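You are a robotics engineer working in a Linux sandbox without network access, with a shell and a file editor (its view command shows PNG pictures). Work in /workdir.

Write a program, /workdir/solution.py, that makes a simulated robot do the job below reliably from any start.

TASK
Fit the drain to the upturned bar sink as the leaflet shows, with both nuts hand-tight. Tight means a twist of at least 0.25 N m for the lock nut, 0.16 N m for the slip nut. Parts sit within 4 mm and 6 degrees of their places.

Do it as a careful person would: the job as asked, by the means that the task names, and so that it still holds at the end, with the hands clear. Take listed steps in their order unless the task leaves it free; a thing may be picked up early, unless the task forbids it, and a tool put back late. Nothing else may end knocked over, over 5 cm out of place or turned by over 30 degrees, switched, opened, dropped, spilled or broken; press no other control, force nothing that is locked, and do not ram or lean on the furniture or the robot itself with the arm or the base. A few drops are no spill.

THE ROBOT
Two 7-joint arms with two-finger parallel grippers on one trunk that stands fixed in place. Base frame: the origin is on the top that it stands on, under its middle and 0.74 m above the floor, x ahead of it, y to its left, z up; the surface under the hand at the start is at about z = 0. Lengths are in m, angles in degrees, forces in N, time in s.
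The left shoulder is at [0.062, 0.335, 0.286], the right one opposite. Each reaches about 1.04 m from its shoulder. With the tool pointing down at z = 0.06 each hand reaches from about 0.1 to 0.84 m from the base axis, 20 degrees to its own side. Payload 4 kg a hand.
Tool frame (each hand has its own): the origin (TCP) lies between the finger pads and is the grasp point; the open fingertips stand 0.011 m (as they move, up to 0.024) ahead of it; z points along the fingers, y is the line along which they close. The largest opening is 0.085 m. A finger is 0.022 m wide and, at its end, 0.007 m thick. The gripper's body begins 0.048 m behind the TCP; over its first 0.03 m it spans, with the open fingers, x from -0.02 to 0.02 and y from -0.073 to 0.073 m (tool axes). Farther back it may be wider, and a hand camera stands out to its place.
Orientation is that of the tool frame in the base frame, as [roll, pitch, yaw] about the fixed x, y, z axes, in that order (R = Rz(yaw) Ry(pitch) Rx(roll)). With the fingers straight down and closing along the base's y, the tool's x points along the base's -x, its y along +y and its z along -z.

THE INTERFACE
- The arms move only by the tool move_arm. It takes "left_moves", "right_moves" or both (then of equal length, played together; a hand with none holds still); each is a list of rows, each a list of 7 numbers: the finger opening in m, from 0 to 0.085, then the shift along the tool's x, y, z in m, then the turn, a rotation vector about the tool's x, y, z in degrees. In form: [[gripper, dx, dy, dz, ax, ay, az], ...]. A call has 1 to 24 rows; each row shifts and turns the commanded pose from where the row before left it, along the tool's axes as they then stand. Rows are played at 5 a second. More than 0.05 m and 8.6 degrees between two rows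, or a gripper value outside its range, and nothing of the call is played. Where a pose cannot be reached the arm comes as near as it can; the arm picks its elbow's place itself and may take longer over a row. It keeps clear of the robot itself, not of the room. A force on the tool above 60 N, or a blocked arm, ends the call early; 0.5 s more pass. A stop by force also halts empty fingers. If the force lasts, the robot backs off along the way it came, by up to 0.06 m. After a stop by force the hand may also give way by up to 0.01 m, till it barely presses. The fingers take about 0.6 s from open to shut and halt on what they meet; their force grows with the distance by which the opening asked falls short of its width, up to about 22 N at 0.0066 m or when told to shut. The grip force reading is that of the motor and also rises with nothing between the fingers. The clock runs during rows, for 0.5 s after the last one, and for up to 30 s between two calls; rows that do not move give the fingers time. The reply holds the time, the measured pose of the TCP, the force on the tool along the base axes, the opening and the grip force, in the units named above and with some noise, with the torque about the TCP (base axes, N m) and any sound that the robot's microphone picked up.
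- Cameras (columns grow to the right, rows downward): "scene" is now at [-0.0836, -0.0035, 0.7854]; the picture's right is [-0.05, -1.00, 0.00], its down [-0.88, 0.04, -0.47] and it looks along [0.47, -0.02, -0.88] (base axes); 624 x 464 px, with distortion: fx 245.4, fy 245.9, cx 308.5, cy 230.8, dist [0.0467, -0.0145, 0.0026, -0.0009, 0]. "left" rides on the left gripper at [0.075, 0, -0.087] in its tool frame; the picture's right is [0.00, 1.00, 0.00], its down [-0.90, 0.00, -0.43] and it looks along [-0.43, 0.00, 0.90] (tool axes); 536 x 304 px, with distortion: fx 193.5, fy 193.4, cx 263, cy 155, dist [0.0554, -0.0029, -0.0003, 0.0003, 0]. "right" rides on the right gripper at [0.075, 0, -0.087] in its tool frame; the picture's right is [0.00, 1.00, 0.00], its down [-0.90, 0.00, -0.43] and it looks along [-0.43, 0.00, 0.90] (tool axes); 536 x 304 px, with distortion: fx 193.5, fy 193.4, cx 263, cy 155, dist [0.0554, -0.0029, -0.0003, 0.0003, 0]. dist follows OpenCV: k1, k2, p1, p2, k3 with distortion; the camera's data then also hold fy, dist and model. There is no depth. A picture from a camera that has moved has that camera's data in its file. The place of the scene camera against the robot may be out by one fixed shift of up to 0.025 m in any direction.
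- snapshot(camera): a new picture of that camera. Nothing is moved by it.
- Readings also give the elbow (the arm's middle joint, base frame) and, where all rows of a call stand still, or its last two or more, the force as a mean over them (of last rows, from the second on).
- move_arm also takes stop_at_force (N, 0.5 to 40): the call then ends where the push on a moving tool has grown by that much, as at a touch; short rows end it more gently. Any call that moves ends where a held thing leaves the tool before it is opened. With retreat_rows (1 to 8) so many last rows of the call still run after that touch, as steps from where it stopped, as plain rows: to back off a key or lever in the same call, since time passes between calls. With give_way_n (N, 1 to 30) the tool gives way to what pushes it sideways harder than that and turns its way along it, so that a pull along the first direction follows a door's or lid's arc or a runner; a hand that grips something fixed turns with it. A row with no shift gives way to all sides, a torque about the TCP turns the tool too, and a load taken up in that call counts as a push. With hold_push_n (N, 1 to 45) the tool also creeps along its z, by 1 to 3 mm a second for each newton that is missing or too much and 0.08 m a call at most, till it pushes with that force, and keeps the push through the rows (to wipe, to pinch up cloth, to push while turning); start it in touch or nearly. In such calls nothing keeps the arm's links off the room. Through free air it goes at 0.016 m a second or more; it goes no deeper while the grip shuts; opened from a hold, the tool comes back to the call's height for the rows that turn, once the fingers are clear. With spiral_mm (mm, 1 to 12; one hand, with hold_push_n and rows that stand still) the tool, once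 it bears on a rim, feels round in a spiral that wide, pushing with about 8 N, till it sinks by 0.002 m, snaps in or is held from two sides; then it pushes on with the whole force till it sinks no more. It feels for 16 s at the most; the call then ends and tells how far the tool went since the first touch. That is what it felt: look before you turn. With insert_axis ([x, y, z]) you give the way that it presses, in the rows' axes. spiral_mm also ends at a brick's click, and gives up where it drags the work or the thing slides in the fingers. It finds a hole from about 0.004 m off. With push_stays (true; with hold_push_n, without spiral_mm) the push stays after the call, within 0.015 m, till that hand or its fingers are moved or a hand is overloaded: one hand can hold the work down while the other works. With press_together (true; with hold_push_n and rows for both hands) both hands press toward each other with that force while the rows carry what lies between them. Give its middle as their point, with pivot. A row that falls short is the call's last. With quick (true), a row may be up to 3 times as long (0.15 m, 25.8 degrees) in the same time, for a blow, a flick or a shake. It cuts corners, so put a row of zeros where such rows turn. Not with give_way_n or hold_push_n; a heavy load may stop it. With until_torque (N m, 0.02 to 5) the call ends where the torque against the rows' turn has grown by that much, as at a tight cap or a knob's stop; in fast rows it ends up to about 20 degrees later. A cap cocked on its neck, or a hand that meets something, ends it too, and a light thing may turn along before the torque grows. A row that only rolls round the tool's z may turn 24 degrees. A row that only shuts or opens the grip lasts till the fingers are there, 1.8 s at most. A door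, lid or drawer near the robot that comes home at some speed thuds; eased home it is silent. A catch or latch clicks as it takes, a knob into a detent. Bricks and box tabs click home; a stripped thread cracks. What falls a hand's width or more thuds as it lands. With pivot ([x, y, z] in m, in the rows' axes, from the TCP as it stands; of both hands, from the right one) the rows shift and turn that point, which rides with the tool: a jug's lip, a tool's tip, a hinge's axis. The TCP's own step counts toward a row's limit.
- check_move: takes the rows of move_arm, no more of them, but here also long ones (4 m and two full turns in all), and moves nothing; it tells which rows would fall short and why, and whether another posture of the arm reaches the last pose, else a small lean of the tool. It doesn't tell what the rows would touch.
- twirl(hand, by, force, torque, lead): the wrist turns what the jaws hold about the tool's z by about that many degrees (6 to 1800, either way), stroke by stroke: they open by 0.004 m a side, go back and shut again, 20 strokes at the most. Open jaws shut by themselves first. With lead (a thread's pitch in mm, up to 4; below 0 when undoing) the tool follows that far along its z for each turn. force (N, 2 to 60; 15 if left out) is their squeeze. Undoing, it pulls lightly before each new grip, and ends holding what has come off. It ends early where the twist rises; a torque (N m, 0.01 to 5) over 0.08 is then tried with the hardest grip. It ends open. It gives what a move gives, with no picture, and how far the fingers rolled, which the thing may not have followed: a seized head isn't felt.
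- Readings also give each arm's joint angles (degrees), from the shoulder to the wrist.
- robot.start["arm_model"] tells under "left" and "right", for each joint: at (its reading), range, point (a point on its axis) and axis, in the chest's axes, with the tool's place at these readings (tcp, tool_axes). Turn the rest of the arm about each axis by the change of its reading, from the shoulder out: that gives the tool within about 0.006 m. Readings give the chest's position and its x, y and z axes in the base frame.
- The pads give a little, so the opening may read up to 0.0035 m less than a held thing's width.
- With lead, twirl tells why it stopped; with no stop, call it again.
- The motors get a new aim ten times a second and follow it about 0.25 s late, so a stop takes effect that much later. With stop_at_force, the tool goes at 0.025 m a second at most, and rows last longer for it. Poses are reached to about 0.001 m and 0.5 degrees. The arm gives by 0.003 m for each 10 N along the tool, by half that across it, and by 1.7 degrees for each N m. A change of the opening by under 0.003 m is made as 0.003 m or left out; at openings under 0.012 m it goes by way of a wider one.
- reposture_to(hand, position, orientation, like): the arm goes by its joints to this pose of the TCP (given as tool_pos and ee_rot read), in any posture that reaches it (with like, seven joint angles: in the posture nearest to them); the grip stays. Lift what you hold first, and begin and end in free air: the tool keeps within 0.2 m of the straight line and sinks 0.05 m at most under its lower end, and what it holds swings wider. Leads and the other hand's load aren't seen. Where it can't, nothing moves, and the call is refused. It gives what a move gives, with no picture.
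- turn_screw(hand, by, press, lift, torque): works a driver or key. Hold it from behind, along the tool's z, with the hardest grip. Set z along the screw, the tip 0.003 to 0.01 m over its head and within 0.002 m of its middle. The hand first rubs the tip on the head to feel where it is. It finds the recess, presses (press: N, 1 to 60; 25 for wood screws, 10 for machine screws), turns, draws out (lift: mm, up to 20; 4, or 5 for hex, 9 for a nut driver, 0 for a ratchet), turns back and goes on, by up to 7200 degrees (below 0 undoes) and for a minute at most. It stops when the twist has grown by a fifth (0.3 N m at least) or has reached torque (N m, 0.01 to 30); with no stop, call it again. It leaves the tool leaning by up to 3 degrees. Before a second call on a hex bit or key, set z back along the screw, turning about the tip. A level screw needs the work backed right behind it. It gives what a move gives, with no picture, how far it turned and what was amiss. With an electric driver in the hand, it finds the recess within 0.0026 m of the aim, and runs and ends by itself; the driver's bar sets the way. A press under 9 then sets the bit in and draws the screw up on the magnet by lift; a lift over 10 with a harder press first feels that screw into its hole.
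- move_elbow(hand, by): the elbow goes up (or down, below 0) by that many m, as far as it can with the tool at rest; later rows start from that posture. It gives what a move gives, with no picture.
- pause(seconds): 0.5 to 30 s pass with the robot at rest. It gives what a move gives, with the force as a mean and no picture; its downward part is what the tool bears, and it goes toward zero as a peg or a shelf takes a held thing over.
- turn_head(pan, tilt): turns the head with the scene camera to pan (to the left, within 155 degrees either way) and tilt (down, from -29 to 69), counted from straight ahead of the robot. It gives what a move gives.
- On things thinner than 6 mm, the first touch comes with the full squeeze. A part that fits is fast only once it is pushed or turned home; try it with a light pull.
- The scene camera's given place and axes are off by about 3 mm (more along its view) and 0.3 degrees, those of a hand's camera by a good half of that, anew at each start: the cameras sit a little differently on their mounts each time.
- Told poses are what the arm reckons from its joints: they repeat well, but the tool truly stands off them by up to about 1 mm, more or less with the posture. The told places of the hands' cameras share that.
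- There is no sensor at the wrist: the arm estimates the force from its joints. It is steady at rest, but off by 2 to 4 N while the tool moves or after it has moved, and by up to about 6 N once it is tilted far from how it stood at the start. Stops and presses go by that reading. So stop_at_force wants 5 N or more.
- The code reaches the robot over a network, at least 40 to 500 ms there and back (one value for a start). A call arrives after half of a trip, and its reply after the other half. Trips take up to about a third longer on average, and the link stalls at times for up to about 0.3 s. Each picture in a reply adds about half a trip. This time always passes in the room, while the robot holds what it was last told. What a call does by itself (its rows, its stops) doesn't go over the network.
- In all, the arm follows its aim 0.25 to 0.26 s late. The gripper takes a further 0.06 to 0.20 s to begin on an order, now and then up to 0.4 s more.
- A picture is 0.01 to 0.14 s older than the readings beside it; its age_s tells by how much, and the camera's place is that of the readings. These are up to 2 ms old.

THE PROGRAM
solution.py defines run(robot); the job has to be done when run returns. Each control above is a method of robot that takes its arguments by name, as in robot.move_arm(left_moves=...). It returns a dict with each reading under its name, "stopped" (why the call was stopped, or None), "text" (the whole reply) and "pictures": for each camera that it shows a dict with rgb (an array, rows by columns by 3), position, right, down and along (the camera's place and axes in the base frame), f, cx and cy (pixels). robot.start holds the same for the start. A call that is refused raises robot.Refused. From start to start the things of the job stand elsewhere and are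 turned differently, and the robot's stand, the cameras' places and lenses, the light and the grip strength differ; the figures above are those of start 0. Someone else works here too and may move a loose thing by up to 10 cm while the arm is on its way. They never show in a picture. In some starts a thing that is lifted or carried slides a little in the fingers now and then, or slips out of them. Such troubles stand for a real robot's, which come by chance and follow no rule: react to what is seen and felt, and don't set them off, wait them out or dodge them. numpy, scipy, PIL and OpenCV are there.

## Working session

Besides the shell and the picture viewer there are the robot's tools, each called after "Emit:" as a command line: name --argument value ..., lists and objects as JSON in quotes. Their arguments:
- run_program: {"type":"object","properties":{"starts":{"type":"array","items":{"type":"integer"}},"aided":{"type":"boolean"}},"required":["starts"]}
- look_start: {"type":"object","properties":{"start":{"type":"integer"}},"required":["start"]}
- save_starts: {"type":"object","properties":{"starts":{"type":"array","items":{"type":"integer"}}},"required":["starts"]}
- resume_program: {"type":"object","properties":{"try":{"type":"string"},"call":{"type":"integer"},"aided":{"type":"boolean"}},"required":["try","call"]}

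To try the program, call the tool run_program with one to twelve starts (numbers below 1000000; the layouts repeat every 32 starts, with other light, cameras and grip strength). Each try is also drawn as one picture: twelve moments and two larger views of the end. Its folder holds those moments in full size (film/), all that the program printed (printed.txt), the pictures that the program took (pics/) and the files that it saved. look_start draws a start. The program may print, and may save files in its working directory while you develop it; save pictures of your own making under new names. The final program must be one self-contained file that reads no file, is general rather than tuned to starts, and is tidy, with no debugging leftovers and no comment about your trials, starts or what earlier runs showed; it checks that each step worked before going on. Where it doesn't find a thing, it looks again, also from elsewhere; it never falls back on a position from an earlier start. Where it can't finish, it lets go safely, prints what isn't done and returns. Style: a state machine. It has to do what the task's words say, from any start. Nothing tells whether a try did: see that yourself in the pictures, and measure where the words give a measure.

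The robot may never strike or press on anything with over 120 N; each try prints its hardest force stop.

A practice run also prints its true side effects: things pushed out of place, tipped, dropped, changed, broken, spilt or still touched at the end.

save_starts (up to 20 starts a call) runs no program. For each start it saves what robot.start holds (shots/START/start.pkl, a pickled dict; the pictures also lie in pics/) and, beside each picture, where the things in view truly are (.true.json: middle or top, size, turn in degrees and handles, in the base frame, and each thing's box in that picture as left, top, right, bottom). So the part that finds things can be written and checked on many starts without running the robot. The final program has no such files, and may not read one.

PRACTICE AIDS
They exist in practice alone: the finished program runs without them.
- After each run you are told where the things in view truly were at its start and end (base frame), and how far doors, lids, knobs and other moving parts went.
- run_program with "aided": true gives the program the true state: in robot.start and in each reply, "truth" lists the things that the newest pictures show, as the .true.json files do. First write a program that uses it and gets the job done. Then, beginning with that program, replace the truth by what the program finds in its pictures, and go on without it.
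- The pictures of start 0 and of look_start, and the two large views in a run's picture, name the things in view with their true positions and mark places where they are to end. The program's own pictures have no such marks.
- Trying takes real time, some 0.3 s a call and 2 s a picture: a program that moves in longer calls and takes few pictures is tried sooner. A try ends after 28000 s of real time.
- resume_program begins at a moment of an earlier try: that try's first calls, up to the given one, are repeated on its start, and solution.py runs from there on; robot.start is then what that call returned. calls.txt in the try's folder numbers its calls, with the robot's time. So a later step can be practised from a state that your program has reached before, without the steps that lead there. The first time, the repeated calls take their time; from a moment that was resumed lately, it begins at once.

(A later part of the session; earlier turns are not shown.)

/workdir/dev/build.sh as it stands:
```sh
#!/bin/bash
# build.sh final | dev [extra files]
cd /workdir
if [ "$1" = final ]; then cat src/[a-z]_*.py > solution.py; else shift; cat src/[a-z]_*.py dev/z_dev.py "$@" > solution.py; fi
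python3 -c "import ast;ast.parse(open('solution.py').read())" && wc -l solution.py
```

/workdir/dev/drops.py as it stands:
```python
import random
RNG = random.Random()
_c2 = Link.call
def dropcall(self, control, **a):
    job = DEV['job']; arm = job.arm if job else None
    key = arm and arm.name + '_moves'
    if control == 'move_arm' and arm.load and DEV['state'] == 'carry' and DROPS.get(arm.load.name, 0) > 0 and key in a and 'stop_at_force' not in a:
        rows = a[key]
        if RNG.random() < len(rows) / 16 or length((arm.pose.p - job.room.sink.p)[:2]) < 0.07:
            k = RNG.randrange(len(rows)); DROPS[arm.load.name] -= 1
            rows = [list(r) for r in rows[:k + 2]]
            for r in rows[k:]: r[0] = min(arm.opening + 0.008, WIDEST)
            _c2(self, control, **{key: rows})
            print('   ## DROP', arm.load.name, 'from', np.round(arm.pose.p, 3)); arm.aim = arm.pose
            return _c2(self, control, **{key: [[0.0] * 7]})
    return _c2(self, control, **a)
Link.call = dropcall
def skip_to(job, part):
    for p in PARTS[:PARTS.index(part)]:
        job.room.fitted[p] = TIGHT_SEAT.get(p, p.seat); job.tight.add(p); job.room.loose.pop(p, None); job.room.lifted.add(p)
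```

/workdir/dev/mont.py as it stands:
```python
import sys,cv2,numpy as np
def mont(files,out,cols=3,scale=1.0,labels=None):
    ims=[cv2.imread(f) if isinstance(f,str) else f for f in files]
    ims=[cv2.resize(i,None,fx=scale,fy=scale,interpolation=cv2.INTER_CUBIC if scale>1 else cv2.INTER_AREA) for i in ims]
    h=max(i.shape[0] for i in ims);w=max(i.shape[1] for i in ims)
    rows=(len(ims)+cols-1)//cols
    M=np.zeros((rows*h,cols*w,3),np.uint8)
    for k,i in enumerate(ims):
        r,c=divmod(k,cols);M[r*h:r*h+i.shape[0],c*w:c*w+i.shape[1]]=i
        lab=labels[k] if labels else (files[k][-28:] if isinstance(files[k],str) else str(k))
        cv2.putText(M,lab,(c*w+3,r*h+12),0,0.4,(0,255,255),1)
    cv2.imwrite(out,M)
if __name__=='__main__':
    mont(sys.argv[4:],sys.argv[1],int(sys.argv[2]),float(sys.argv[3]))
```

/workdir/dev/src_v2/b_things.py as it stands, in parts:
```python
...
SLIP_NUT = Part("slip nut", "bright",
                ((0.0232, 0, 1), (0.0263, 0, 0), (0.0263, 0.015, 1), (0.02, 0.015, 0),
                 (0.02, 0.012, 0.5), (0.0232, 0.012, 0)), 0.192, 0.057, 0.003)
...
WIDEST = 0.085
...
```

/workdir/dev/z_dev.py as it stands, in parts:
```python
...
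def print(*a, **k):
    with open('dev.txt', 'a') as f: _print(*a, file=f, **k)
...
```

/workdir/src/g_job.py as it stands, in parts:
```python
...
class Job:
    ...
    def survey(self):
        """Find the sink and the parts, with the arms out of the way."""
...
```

```bash
cd /workdir; dev/build.sh final; cp solution.py dev/final_v3.py; awk 'length>110' solution.py | wc -l; python3 -m pyflakes solution.py 2>&1 | head; grep -n -E "open\(|truth|pickle|DEV|start [0-9]" solution.py; diff dev/final_v2.py solution.py
```

```text
2194 solution.py
0
python3.13: No module named pyflakes
1420c1420
<     return seat if square > 0.55 else None
---
>     return seat if square > (0.7 if part in RINGS else 0.55) else None
1551c1551
<         self.ghosts = []            # part and place of each sighting that a closer look belied
---
>         self.ghosts = []            # part and place of each sighting that came to nothing
1823c1823,1827
<         goals = [backed(grasp, STANDOFF) for grasp in self.grasps(opening)]
---
>         try:
>             goals = [backed(grasp, STANDOFF) for grasp in self.grasps(opening)]
>         except NoWay:
>             self.ghosts.append((part, pose.p))
>             raise
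1846c1850
<         on_drain = room.on_drain(part, seen)
---
>         on_drain, foot = room.on_drain(part, seen), seen.outward(part.cloud)[:, 2].min()
1849c1853
<         elif arm.feel_toward(arm.aim.moved(max(room.stack_top() + 0.015 - seen.p[2], 0.01) * UP), 12):
---
>         elif arm.feel_toward(arm.aim.moved(max(room.stack_top() + 0.015 - foot, 0.01) * UP), 12):
1872c1876
<         """Put the part down to take it anew; see meanwhile to what it was to rest on."""
---
>         """Put the part down to take it anew."""
1877c1881
<         return self.check if self.part in PERCHED else self.find
---
>         return self.check_below if self.part in PERCHED else self.find
2010c2014
<         """See whether the present part sits in its place, and whether the one before still does."""
---
>         """See whether the present part sits in its place."""
2025,2030c2029
<             below = PARTS[PARTS.index(part) - 1]
<             there = fit_seated(room, picture, below)
<             if there is None or not seated(room, below, there):
<                 del room.fitted[below]
<                 room.last_seen[below] = room.on_outlet(below.seat).p
<                 return self.check
---
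>             return self.check_below
2032a2032,2038
>     def check_below(self):
>         """Go back to the part on which the present one is to rest, as it may have been knocked."""
>         below = PARTS[PARTS.index(self.part) - 1]
>         del self.room.fitted[below]
>         self.room.last_seen[below] = self.room.on_outlet(below.seat).p
>         return self.check
> 
2041c2047,2048
<         round_outlet = length((pose.p - self.room.sink.p)[:2]) < 0.021 and pose.p[2] < OUTLET_TOP
---
>         round_outlet = (length((pose.p - self.room.sink.p)[:2]) < 0.021
>                         and pose.outward(part.cloud)[:, 2].max() < OUTLET_TOP)
```

Emit:
run_program --starts '[125,126,127,128,129,130,131,132,133,134,135,136]'

```text
start 125: the program ran to its end; ended at 844 s after 477 calls; force stops 0; side effects: none; picture: runs/108_start125/film.png
truly, at the start (base frame, m): rubber gasket middle [0.313, 0.391, 0.02], turned -119.0 degrees; friction ring middle [0.247, 0.273, 0.019], turned -119.0 degrees; lock shell middle [0.229, -0.286, 0.021], turned -101.0 degrees; tailpiece washer middle [0.43, -0.45, 0.006], turned -74.0 degrees; flanged tailpiece middle [0.401, -0.311, 0.038], turned -8.0 degrees; lock nut middle [0.519, -0.282, 0.005], turned -59.0 degrees; slip nut middle [0.287, -0.42, 0.008], turned 66.0 degrees; bar sink middle [0.36, -0.03, 0.097], turned -90.0 degrees
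truly, at the end (base frame, m): rubber gasket middle [0.359, -0.032, 0.129], turned -131.0 degrees; friction ring middle [0.358, -0.03, 0.131], turned -120.0 degrees; lock shell middle [0.359, -0.031, 0.153], turned -104.0 degrees; flanged tailpiece middle [0.359, -0.031, 0.233], turned -9.0 degrees; lock nut middle [0.359, -0.031, 0.178], turned -38.0 degrees; slip nut middle [0.359, -0.031, 0.193], turned 97.0 degrees; seal rest middle [0.28, 0.332, 0.009], turned -119.0 degrees; drain leaflet middle [0.629, 0.364, 0.133], turned -82.0 degrees
The drain is fitted and both nuts are tight.

start 126: the program ran to its end; ended at 873 s after 431 calls; force stops 0; side effects: none; picture: runs/108_start126/film.png
truly, at the start (base frame, m): rubber gasket middle [0.28, 0.389, 0.02], turned -79.0 degrees; friction ring middle [0.306, 0.256, 0.019], turned -79.0 degrees; lock shell middle [0.203, -0.359, 0.021], turned -162.0 degrees; tailpiece washer middle [0.331, -0.373, 0.006], turned -176.0 degrees; flanged tailpiece middle [0.444, -0.296, 0.038], turned -26.0 degrees; lock nut middle [0.312, -0.526, 0.005], turned 36.0 degrees; slip nut middle [0.536, -0.411, 0.008], turned 15.0 degrees; bar sink middle [0.36, -0.03, 0.097], turned -90.0 degrees
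truly, at the end (base frame, m): rubber gasket middle [0.359, -0.03, 0.129], turned -71.0 degrees; friction ring middle [0.359, -0.031, 0.131], turned -75.0 degrees; lock shell middle [0.36, -0.031, 0.153], turned -164.0 degrees; flanged tailpiece middle [0.36, -0.031, 0.233], turned -26.0 degrees; lock nut middle [0.36, -0.031, 0.178], turned 48.0 degrees; slip nut middle [0.36, -0.031, 0.193], turned -24.0 degrees; seal rest middle [0.293, 0.322, 0.009], turned -79.0 degrees; drain leaflet middle [0.566, 0.364, 0.133], turned -96.0 degrees
The drain is fitted and both nuts are tight.

start 127: the program ran to its end; ended at 934 s after 484 calls; force stops 0; side effects: none; picture: runs/108_start127/film.png
truly, at the start (base frame, m): rubber gasket middle [0.652, 0.43, 0.02], turned -118.0 degrees; friction ring middle [0.589, 0.309, 0.019], turned -118.0 degrees; lock shell middle [0.082, 0.118, 0.021], turned -141.0 degrees; tailpiece washer middle [0.228, -0.004, 0.006], turned 153.0 degrees; flanged tailpiece middle [0.154, -0.227, 0.038], turned 142.0 degrees; lock nut middle [0.355, -0.147, 0.005], turned -172.0 degrees; slip nut middle [0.256, -0.22, 0.008], turned -36.0 degrees; bar sink middle [0.375, 0.149, 0.097], turned -135.0 degrees; seal rest middle [0.621, 0.37, 0.009], turned -118.0 degrees
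truly, at the end (base frame, m): rubber gasket middle [0.374, 0.15, 0.129], turned -134.0 degrees; friction ring middle [0.376, 0.151, 0.131], turned -125.0 degrees; lock shell middle [0.375, 0.15, 0.153], turned -143.0 degrees; flanged tailpiece middle [0.375, 0.15, 0.233], turned 141.0 degrees; lock nut middle [0.375, 0.15, 0.178], turned 147.0 degrees; slip nut middle [0.375, 0.15, 0.193], turned 148.0 degrees; sink clip carton middle [0.262, -0.417, 0.04], turned -142.0 degrees
Setback: the lock nut slipped out of the jaws.
Setback: the slip nut caught on the tailpiece.
The drain is fitted and both nuts are tight.

start 128: the program ran to its end; ended at 1406 s after 694 calls; force stops 0; side effects: none; picture: runs/108_start128/film.png
truly, at the start (base frame, m): rubber gasket middle [0.282, 0.371, 0.02], turned -98.0 degrees; friction ring middle [0.263, 0.237, 0.019], turned -98.0 degrees; lock shell middle [0.301, -0.322, 0.021], turned -14.0 degrees; tailpiece washer middle [0.188, -0.421, 0.006], turned -9.0 degrees; flanged tailpiece middle [0.102, -0.212, 0.038], turned -66.0 degrees; lock nut middle [0.64, -0.148, 0.005], turned 97.0 degrees; slip nut middle [0.558, -0.33, 0.008], turned 98.0 degrees; bar sink middle [0.36, -0.03, 0.097], turned -90.0 degrees
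truly, at the end (base frame, m): rubber gasket middle [0.358, -0.032, 0.129], turned -96.0 degrees; friction ring middle [0.358, -0.031, 0.131], turned -103.0 degrees; lock shell middle [0.357, -0.032, 0.153], turned -14.0 degrees; flanged tailpiece middle [0.357, -0.032, 0.233], turned -83.0 degrees; lock nut middle [0.357, -0.032, 0.178], turned 77.0 degrees; slip nut middle [0.357, -0.032, 0.193], turned 58.0 degrees; drain leaflet middle [0.484, 0.365, 0.133], turned -87.0 degrees; seal rest middle [0.272, 0.304, 0.009], turned -98.0 degrees
Setback: the friction ring slipped out of the jaws.
Setback: the lock shell slipped out of the jaws.
Setback: the lock shell slipped out of the jaws.
Setback: the slip nut slipped out of the jaws.
Setback: the left hand has no way to where it is needed.
The drain is fitted and both nuts are tight.

start 129: the program ran to its end; ended at 841 s after 479 calls; force stops 0; side effects: none; picture: runs/108_start129/film.png
truly, at the start (base frame, m): rubber gasket middle [0.301, 0.352, 0.02], turned -66.0 degrees; friction ring middle [0.356, 0.228, 0.019], turned -66.0 degrees; lock shell middle [0.411, -0.294, 0.021], turned -179.0 degrees; tailpiece washer middle [0.202, -0.464, 0.006], turned -105.0 degrees; flanged tailpiece middle [0.147, -0.325, 0.038], turned 84.0 degrees; lock nut middle [0.535, -0.333, 0.005], turned -54.0 degrees; slip nut middle [0.226, -0.254, 0.008], turned 29.0 degrees; bar sink middle [0.36, -0.03, 0.097], turned -90.0 degrees; drain leaflet middle [0.653, 0.256, 0.133], turned -93.0 degrees; seal rest middle [0.328, 0.29, 0.009], turned -66.0 degrees
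truly, at the end (base frame, m): rubber gasket middle [0.357, -0.031, 0.129], turned -68.0 degrees; friction ring middle [0.358, -0.032, 0.131], turned -72.0 degrees; lock shell middle [0.358, -0.031, 0.153], turned 179.0 degrees; flanged tailpiece middle [0.358, -0.031, 0.233], turned 84.0 degrees; lock nut middle [0.358, -0.031, 0.178], turned -73.0 degrees; slip nut middle [0.358, -0.031, 0.193], turned -33.0 degrees; seal rest middle [0.328, 0.29, 0.009], turned -66.0 degrees
The drain is fitted and both nuts are tight.

start 130: the program ran to its end; ended at 769 s after 446 calls; force stops 0; side effects: none; picture: runs/108_start130/film.png
truly, at the start (base frame, m): rubber gasket middle [0.258, 0.357, 0.02], turned -86.0 degrees; friction ring middle [0.268, 0.221, 0.019], turned -86.0 degrees; lock shell middle [0.049, -0.149, 0.021], turned 179.0 degrees; tailpiece washer middle [0.466, -0.374, 0.006], turned -70.0 degrees; flanged tailpiece middle [0.279, -0.488, 0.038], turned 59.0 degrees; lock nut middle [0.446, -0.503, 0.005], turned 171.0 degrees; slip nut middle [0.281, -0.26, 0.008], turned 101.0 degrees; bar sink middle [0.36, -0.03, 0.097], turned -90.0 degrees; sink clip carton middle [0.68, -0.51, 0.04], turned -97.0 degrees
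truly, at the end (base frame, m): rubber gasket middle [0.362, -0.03, 0.129], turned -81.0 degrees; friction ring middle [0.362, -0.029, 0.131], turned -85.0 degrees; lock shell middle [0.363, -0.029, 0.153], turned 171.0 degrees; flanged tailpiece middle [0.363, -0.029, 0.233], turned 53.0 degrees; lock nut middle [0.363, -0.029, 0.178], turned 145.0 degrees; slip nut middle [0.363, -0.029, 0.193], turned 40.0 degrees; seal rest middle [0.263, 0.289, 0.009], turned -86.0 degrees; drain leaflet middle [0.583, 0.368, 0.133], turned -86.0 degrees
The drain is fitted and both nuts are tight.

start 131: the program ran to its end; ended at 754 s after 452 calls; force stops 0; side effects: none; picture: runs/108_start131/film.png
truly, at the start (base frame, m): rubber gasket middle [0.162, 0.158, 0.02], turned -68.0 degrees; friction ring middle [0.213, 0.031, 0.019], turned -68.0 degrees; lock shell middle [0.049, -0.494, 0.021], turned 88.0 degrees; tailpiece washer middle [0.198, -0.502, 0.006], turned 17.0 degrees; flanged tailpiece middle [0.417, -0.552, 0.038], turned -87.0 degrees; lock nut middle [0.304, -0.463, 0.005], turned -70.0 degrees; slip nut middle [0.342, -0.706, 0.008], turned -178.0 degrees; drain leaflet middle [0.545, 0.183, 0.133], turned -94.0 degrees; bar sink middle [0.36, -0.23, 0.097], turned -90.0 degrees
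truly, at the end (base frame, m): rubber gasket middle [0.361, -0.23, 0.129], turned -74.0 degrees; friction ring middle [0.362, -0.231, 0.131], turned -79.0 degrees; lock shell middle [0.361, -0.231, 0.153], turned 128.0 degrees; flanged tailpiece middle [0.361, -0.231, 0.233], turned -92.0 degrees; lock nut middle [0.361, -0.231, 0.178], turned -90.0 degrees; slip nut middle [0.361, -0.231, 0.193], turned -151.0 degrees; drain leaflet middle [0.545, 0.183, 0.133], turned -94.0 degrees
Setback: the friction ring slipped out of the jaws.
Setback: the slip nut slipped out of the jaws.
The drain is fitted and both nuts are tight.

start 132: the program ran to its end; ended at 3558 s after 1561 calls; force stops 0; side effects: none; picture: runs/108_start132/film.png
truly, at the start (base frame, m): rubber gasket middle [0.346, 0.305, 0.02], turned -106.0 degrees; friction ring middle [0.309, 0.174, 0.019], turned -106.0 degrees; lock shell middle [0.346, -0.557, 0.021], turned 28.0 degrees; tailpiece washer middle [0.368, -0.292, 0.006], turned -168.0 degrees; flanged tailpiece middle [0.569, -0.213, 0.038], turned 141.0 degrees; slip nut middle [0.197, -0.344, 0.008], turned -124.0 degrees; bar sink middle [0.31, -0.08, 0.097], turned -90.0 degrees; drain leaflet middle [0.611, 0.239, 0.133], turned -87.0 degrees
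truly, at the end (base frame, m): rubber gasket middle [0.312, -0.081, 0.129], turned -93.0 degrees; friction ring middle [0.313, -0.081, 0.131], turned -100.0 degrees; lock shell middle [0.312, -0.081, 0.153], turned 26.0 degrees; flanged tailpiece middle [0.313, -0.08, 0.233], turned 166.0 degrees; lock nut middle [0.312, -0.081, 0.178], turned -44.0 degrees; slip nut middle [0.025, -0.175, 0.029], turned 149.0 degrees; seal rest middle [0.328, 0.239, 0.009], turned -106.0 degrees
Setback: the slip nut slipped out of the jaws.
Setback: the jaws did not close on the slip nut.
Setback: the jaws did not close on the slip nut.
Setback: the slip nut slipped out of the jaws.
Setback: the right hand has no way to where it is needed.
Setback: the jaws did not close on the slip nut.
The slip nut is nowhere to be seen.
The slip nut is not in its place.
The slip nut is nowhere to be seen.
Not done: the slip nut is not fitted.

start 133: the program ran to its end; ended at 835 s after 447 calls; force stops 0; side effects: none; picture: runs/108_start133/film.png
truly, at the start (base frame, m): rubber gasket middle [0.148, 0.147, 0.02], turned -73.0 degrees; friction ring middle [0.189, 0.017, 0.019], turned -73.0 degrees; lock shell middle [0.396, -0.507, 0.021], turned -4.0 degrees; tailpiece washer middle [0.284, -0.437, 0.006], turned -130.0 degrees; flanged tailpiece middle [0.499, -0.572, 0.038], turned -150.0 degrees; lock nut middle [0.353, -0.626, 0.005], turned -29.0 degrees; drain leaflet middle [0.561, 0.157, 0.133], turned -94.0 degrees; bar sink middle [0.36, -0.23, 0.097], turned -90.0 degrees
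truly, at the end (base frame, m): rubber gasket middle [0.36, -0.23, 0.129], turned -76.0 degrees; friction ring middle [0.36, -0.23, 0.131], turned 5.0 degrees; lock shell middle [0.359, -0.23, 0.153], turned 9.0 degrees; flanged tailpiece middle [0.36, -0.23, 0.233], turned -151.0 degrees; lock nut middle [0.359, -0.23, 0.178], turned -50.0 degrees; slip nut middle [0.359, -0.23, 0.193], turned -19.0 degrees; drain leaflet middle [0.561, 0.157, 0.133], turned -94.0 degrees
Setback: the left hand has no way to where it is needed.
The drain is fitted and both nuts are tight.

start 134: the program ran to its end; ended at 875 s after 462 calls; force stops 0; side effects: none; picture: runs/108_start134/film.png
truly, at the start (base frame, m): rubber gasket middle [0.324, 0.314, 0.02], turned -95.0 degrees; friction ring middle [0.313, 0.178, 0.019], turned -95.0 degrees; lock shell middle [0.506, -0.403, 0.021], turned -179.0 degrees; tailpiece washer middle [0.207, -0.437, 0.006], turned 89.0 degrees; flanged tailpiece middle [0.401, -0.518, 0.038], turned -34.0 degrees; lock nut middle [0.144, -0.004, 0.005], turned 178.0 degrees; slip nut middle [0.077, -0.2, 0.008], turned -156.0 degrees; bar sink middle [0.36, -0.08, 0.097], turned -90.0 degrees
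truly, at the end (base frame, m): rubber gasket middle [0.359, -0.081, 0.129], turned -95.0 degrees; friction ring middle [0.358, -0.08, 0.131], turned -95.0 degrees; lock shell middle [0.359, -0.08, 0.153], turned 179.0 degrees; flanged tailpiece middle [0.358, -0.08, 0.233], turned 13.0 degrees; lock nut middle [0.359, -0.08, 0.178], turned 162.0 degrees; slip nut middle [0.359, -0.08, 0.193], turned -57.0 degrees; seal rest middle [0.319, 0.246, 0.009], turned -95.0 degrees; drain leaflet middle [0.591, 0.336, 0.133], turned -89.0 degrees
The drain is fitted and both nuts are tight.

start 135: the program ran to its end; ended at 829 s after 471 calls; force stops 0; side effects: none; picture: runs/108_start135/film.png
truly, at the start (base frame, m): rubber gasket middle [0.611, -0.431, 0.02], turned 137.0 degrees; friction ring middle [0.511, -0.339, 0.019], turned 137.0 degrees; lock shell middle [0.302, 0.1, 0.021], turned 107.0 degrees; tailpiece washer middle [-0.087, 0.061, 0.006], turned -74.0 degrees; flanged tailpiece middle [0.078, -0.126, 0.038], turned 55.0 degrees; lock nut middle [0.003, 0.108, 0.005], turned -31.0 degrees; slip nut middle [0.131, -0.016, 0.008], turned 176.0 degrees; drain leaflet middle [0.477, -0.626, 0.133], turned 127.0 degrees; seal rest middle [0.561, -0.385, 0.009], turned 137.0 degrees; bar sink middle [0.29, -0.233, 0.097], turned 135.0 degrees
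truly, at the end (base frame, m): rubber gasket middle [0.287, -0.233, 0.129], turned 138.0 degrees; friction ring middle [0.288, -0.232, 0.131], turned 128.0 degrees; lock shell middle [0.288, -0.232, 0.153], turned 89.0 degrees; tailpiece washer middle [0.289, -0.233, 0.196], turned -168.0 degrees; flanged tailpiece middle [0.288, -0.233, 0.233], turned 52.0 degrees; lock nut middle [0.288, -0.232, 0.178], turned -84.0 degrees; slip nut middle [0.288, -0.232, 0.193], turned -99.0 degrees; drain leaflet middle [0.477, -0.626, 0.133], turned 127.0 degrees
Setback: the right hand has no way to where it is needed.
The drain is fitted and both nuts are tight.

start 136: the program ran to its end; ended at 1000 s after 508 calls; force stops 0; side effects: none; picture: runs/108_start136/film.png
truly, at the start (base frame, m): rubber gasket middle [0.154, 0.144, 0.02], turned -70.0 degrees; friction ring middle [0.2, 0.016, 0.019], turned -70.0 degrees; lock shell middle [0.314, -0.555, 0.021], turned -70.0 degrees; tailpiece washer middle [0.159, -0.463, 0.006], turned 154.0 degrees; flanged tailpiece middle [0.172, -0.644, 0.038], turned 57.0 degrees; lock nut middle [0.153, -0.342, 0.005], turned 7.0 degrees; slip nut middle [0.33, -0.715, 0.008], turned 91.0 degrees; bar sink middle [0.36, -0.23, 0.097], turned -90.0 degrees; drain leaflet middle [0.638, 0.056, 0.133], turned -90.0 degrees
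truly, at the end (base frame, m): rubber gasket middle [0.361, -0.232, 0.129], turned -77.0 degrees; friction ring middle [0.363, -0.231, 0.131], turned -80.0 degrees; lock shell middle [0.362, -0.231, 0.153], turned -73.0 degrees; tailpiece washer middle [0.362, -0.231, 0.196], turned 153.0 degrees; flanged tailpiece middle [0.362, -0.231, 0.233], turned 100.0 degrees; lock nut middle [0.362, -0.231, 0.178], turned -12.0 degrees; slip nut middle [0.362, -0.231, 0.193], turned -66.0 degrees
The drain is fitted and both nuts are tight.
```

```bash
cd /workdir; cmp solution.py dev/final_v3.py && echo same; ls runs/108_start132/pics | grep png | tr '\n' ' '; wc -l runs/108_start132/calls.txt
```

```text
same
000_left.png 000_right.png 000_scene.png 001_scene.png 020_scene.png 028_left.png 033_left.png 040_left.png 046_left.png 059_right.png 066_right.png 072_right.png 078_right.png 083_right.png 092_right.png 096_right.png 1005_right.png 1014_right.png 1028_right.png 1032_right.png 1039_right.png 1047_right.png 1056_right.png 1061_right.png 1067_right.png 1072_right.png 107_right.png 1083_left.png 1093_right.png 1105_left.png 1118_right.png 1125_right.png 1129_right.png 112_right.png 1136_right.png 1141_right.png 1152_right.png 1156_right.png 1163_right.png 116_right.png 1174_right.png 1180_right.png 1191_left.png 1200_left.png 1212_left.png 1217_left.png 121_right.png 1225_right.png 1229_right.png 1236_left.png 1240_left.png 1249_right.png 1260_left.png 1270_left.png 1274_left.png 1278_left.png 1283_left.png 1291_scene.png 1299_left.png 1307_scene.png 1309_scene.png 130_right.png 1311_scene.png 1318_right.png 1324_right.png 1339_left.png 1345_left.png 1350_left.png 1354_left.png 1363_right.png 1372_right.png 1381_right.png 1396_right.png 139_right.png 1400_right.png 1407_right.png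 1415_right.png 1422_right.png 1427_right.png 1434_right.png 1439_right.png 1452_left.png 145_right.png 1461_right.png 1472_left.png 1485_right.png 1490_right.png 1495_right.png 1503_right.png 1508_right.png 150_right.png 1518_right.png 1522_right.png 1530_right.png 1543_right.png 1549_right.png 1559_left.png 155_right.png 1568_left.png 1580_left.png 1585_left.png 1593_right.png 1600_right.png 1607_left.png 1611_left.png 1620_right.png 1630_left.png 164_right.png 174_right.png 181_scene.png 183_scene.png 194_left.png 203_scene.png 209_right.png 218_right.png 229_scene.png 241_right.png 247_right.png 251_right.png 256_right.png 261_right.png 269_right.png 274_right.png 279_right.png 287_right.png 301_left.png 310_right.png 316_right.png 325_right.png 333_right.png 338_right.png 344_right.png 350_right.png 356_right.png 362_right.png 371_right.png 383_left.png 387_left.png 395_left.png 403_left.png 408_left.png 419_right.png 424_right.png 432_right.png 437_right.png 442_right.png 450_right.png 463_left.png 469_left.png 473_left.png 483_left.png 487_left.png 494_left.png 498_left.png 503_left.png 509_left.png 523_right.png 540_left.png 544_left.png 554_left.png 560_left.png 577_right.png 583_right.png 600_left.png 611_right.png 626_left.png 630_left.png 641_right.png 653_left.png 657_left.png 661_left.png 671_left.png 675_left.png 685_left.png 703_left.png 715_right.png 728_left.png 733_left.png 747_right.png 751_right.png 767_left.png 771_left.png 790_left.png 795_left.png 803_left.png 809_left.png 813_left.png 824_left.png 830_left.png 834_left.png 838_left.png 843_left.png 851_left.png 855_left.png 894_left.png 899_left.png 907_scene.png 920_right.png 933_left.png 941_scene.png 949_left.png 957_scene.png 959_scene.png 965_left.png 970_left.png 976_left.png 981_left.png 986_left.png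 997_right.png 1561 runs/108_start132/calls.txt
```

View /workdir/runs/108_start132/film.png

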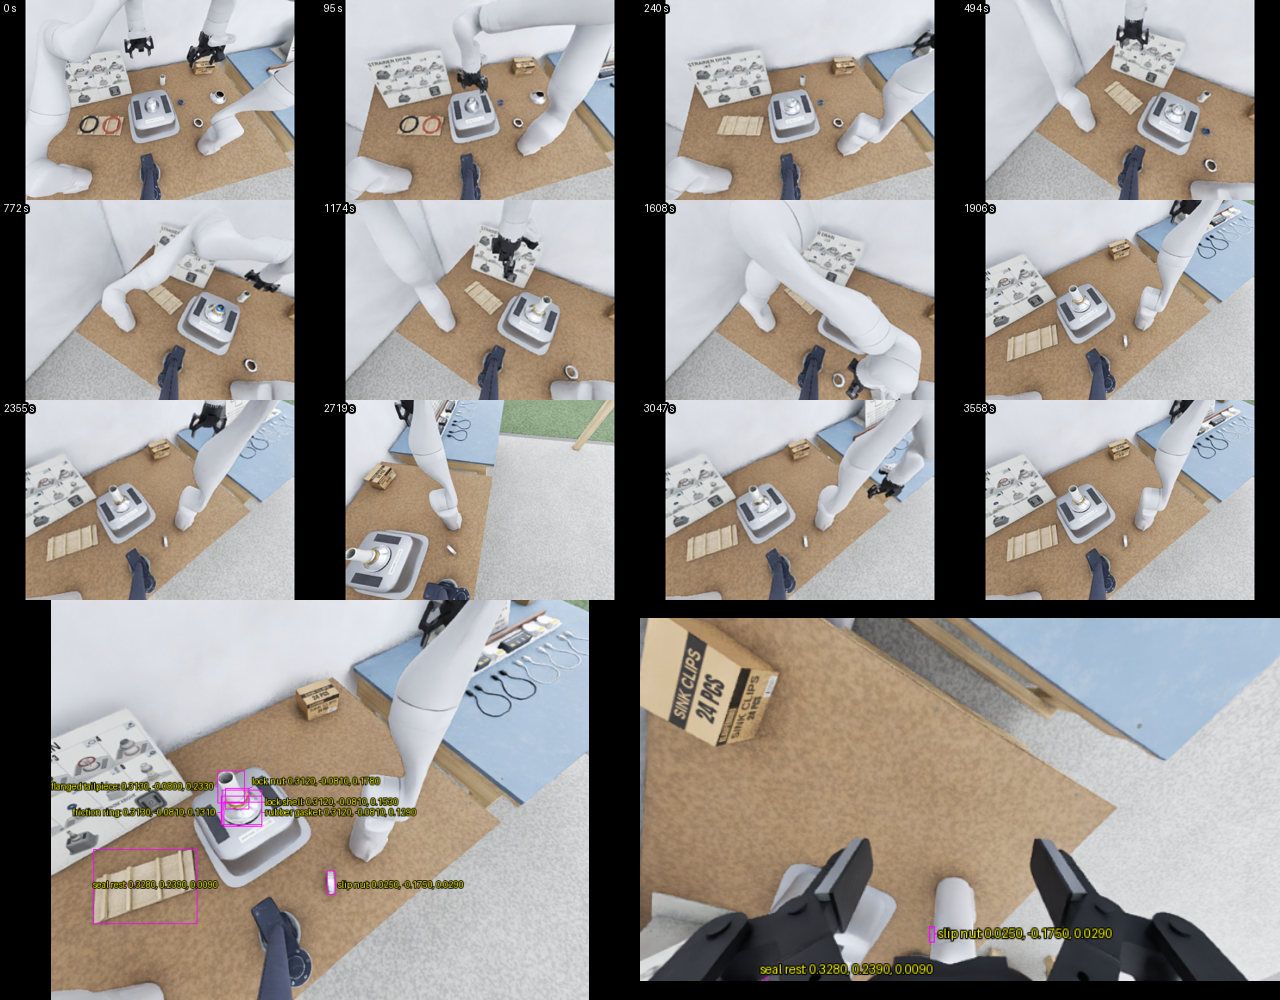

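```bash
cd /workdir/runs/108_start132/pics; python3 /workdir/dev/mont.py /tmp/m132a.png 4 0.72 463_left.png 469_left.png 473_left.png 483_left.png 487_left.png 494_left.png 498_left.png 503_left.png 509_left.png 523_right.png 540_left.png 544_left.png 554_left.png 560_left.png 577_right.png 583_right.png 600_left.png 611_right.png 626_left.png 630_left.png 641_right.png 653_left.png 657_left.png 661_left.png;  python3 /workdir/dev/mont.py /tmp/m132b.png 4 0.72 671_left.png 675_left.png 685_left.png 703_left.png 715_right.png 728_left.png 733_left.png 747_right.png 751_right.png 767_left.png 771_left.png 790_left.png 795_left.png 803_left.png 809_left.png 813_left.png 824_left.png 830_left.png 834_left.png 838_left.png 843_left.png 851_left.png 855_left.png 894_left.png 899_left.png 920_right.png 933_left.png 949_left.png
```

```text
(no output)
```

View /tmp/m132a.png

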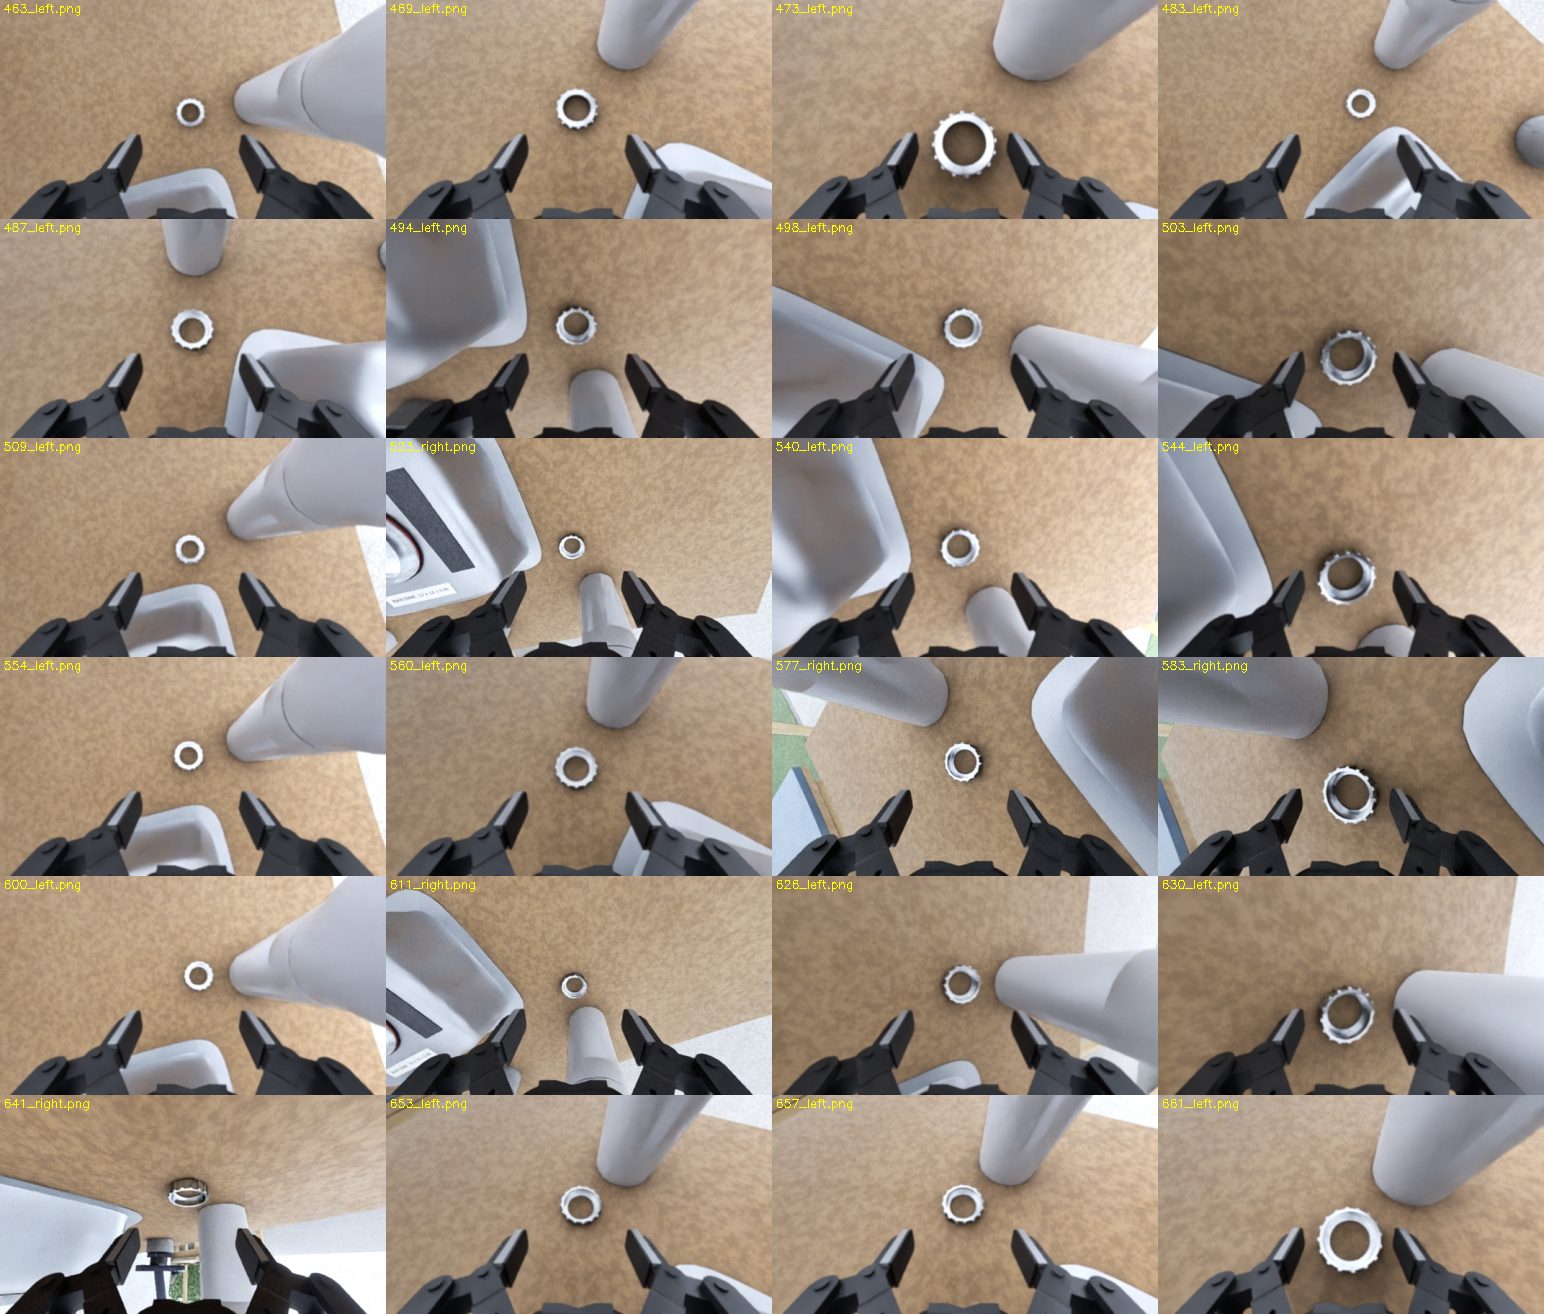

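View /tmp/m132b.png

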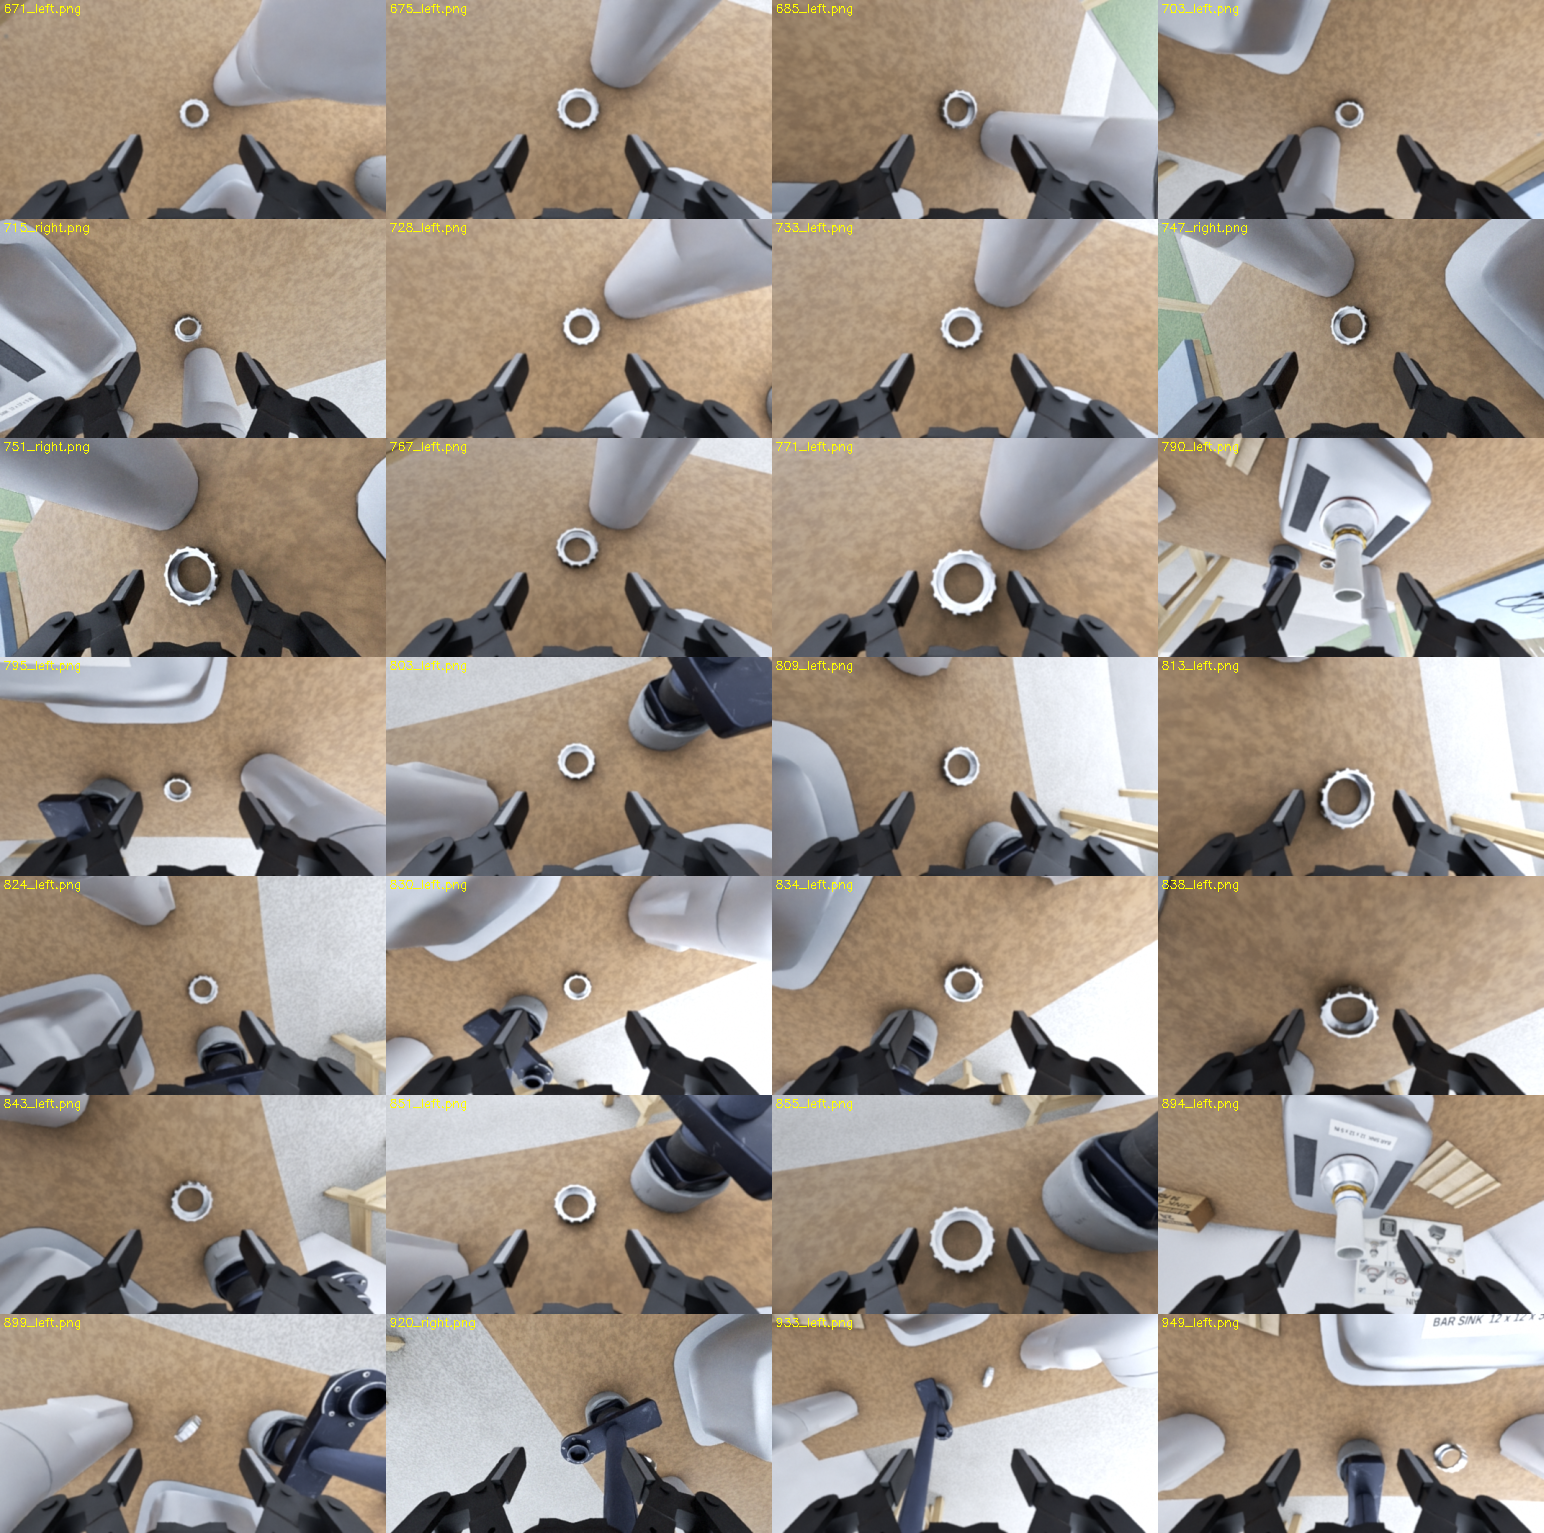

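```bash
cd /workdir; python3 - <<'E'
import glob,re
pics=sorted((int(f.split('/')[-1].split('_')[0]),f.split('/')[-1]) for f in glob.glob('runs/108_start132/pics/*.png'))[3:]
calls=[l.split() for l in open('runs/108_start132/calls.txt')]
sn=[c for c in calls if c[-1]=='snapshot']
th=[c for c in calls if c[-1]=='turn_head']
print(len(pics),len(sn),len(th))
for p,c in zip(pics,sn):
    if 440<p[0]<960: print(p[1],c[0],c[1],end=' | ')
E
echo; sed -n 425,450p runs/108_start132/calls.txt; grep -c . runs/108_start132/printed.txt
cat > dev/x30.py <<'E'
DROPS = {}
def dev_main(job):
    job.survey()
    skip_to(job, SLIP_NUT); job.room.lifted.add(SLIP_NUT)
    for a in job.arms: a.jaws = WIDEST
    state = job.find
    for k in range(STEPS):
        if SLIP_NUT in job.room.fitted or state == job.finish: break
        try: state = state()
        except Setback as e: print(f"Setback: {e}."); state = job.recover
STEPS = 24
E
dev/build.sh dev dev/drops.py dev/x30.py
```

```text
206 206 9
442_right.png 391 821.4 | 450_right.png 399 830.4 | 463_left.png 412 854.5 | 469_left.png 417 860.7 | 473_left.png 421 866.2 | 483_left.png 431 876.0 | 487_left.png 435 886.6 | 494_left.png 441 903.2 | 498_left.png 445 913.1 | 503_left.png 450 925.1 | 509_left.png 456 940.8 | 523_right.png 469 969.5 | 540_left.png 485 1003.7 | 544_left.png 489 1014.5 | 554_left.png 499 1034.6 | 560_left.png 505 1042.7 | 577_right.png 521 1080.9 | 583_right.png 527 1094.3 | 600_left.png 543 1130.7 | 611_right.png 554 1156.5 | 626_left.png 568 1186.5 | 630_left.png 572 1197.3 | 641_right.png 583 1216.5 | 653_left.png 594 1244.6 | 657_left.png 598 1252.3 | 661_left.png 602 1263.5 | 671_left.png 612 1281.0 | 675_left.png 616 1284.5 | 685_left.png 625 1305.3 | 703_left.png 643 1320.4 | 715_right.png 655 1348.1 | 728_left.png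 667 1375.8 | 733_left.png 672 1387.4 | 747_right.png 686 1423.6 | 751_right.png 690 1435.4 | 767_left.png 705 1477.0 | 771_left.png 709 1488.6 | 790_left.png 727 1529.3 | 795_left.png 732 1534.7 | 803_left.png 740 1559.5 | 809_left.png 746 1574.4 | 813_left.png 750 1580.1 | 824_left.png 761 1600.8 | 830_left.png 766 1613.5 | 834_left.png 770 1622.4 | 838_left.png 774 1634.4 | 843_left.png 779 1654.5 | 851_left.png 787 1676.9 | 855_left.png 791 1688.9 | 894_left.png 829 1749.3 | 899_left.png 834 1755.2 | 907_scene.png 842 1776.6 | 920_right.png 855 1801.5 | 933_left.png 868 1835.7 | 941_scene.png 876 1853.7 | 949_left.png 884 1877.2 | 957_scene.png 892 1896.8 | 959_scene.png 894 1906.2 | 
425 869.7 s check_move
426 872.4 s move_arm
427 873.5 s move_arm
428 873.8 s check_move
429 874.9 s move_arm
430 875.8 s move_arm
431 876.0 s snapshot
432 882.6 s check_move
433 885.5 s move_arm
434 886.5 s move_arm
435 886.6 s snapshot
436 892.8 s check_move
437 896.5 s move_arm
438 899.0 s reposture_to
439 902.0 s move_arm
440 902.9 s move_arm
441 903.2 s snapshot
442 909.1 s check_move
443 912.0 s move_arm
444 912.9 s move_arm
445 913.1 s snapshot
446 920.0 s move_arm
447 921.0 s move_arm
448 923.9 s move_arm
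449 925.0 s move_arm
450 925.1 s snapshot
10
2351 solution.py
```

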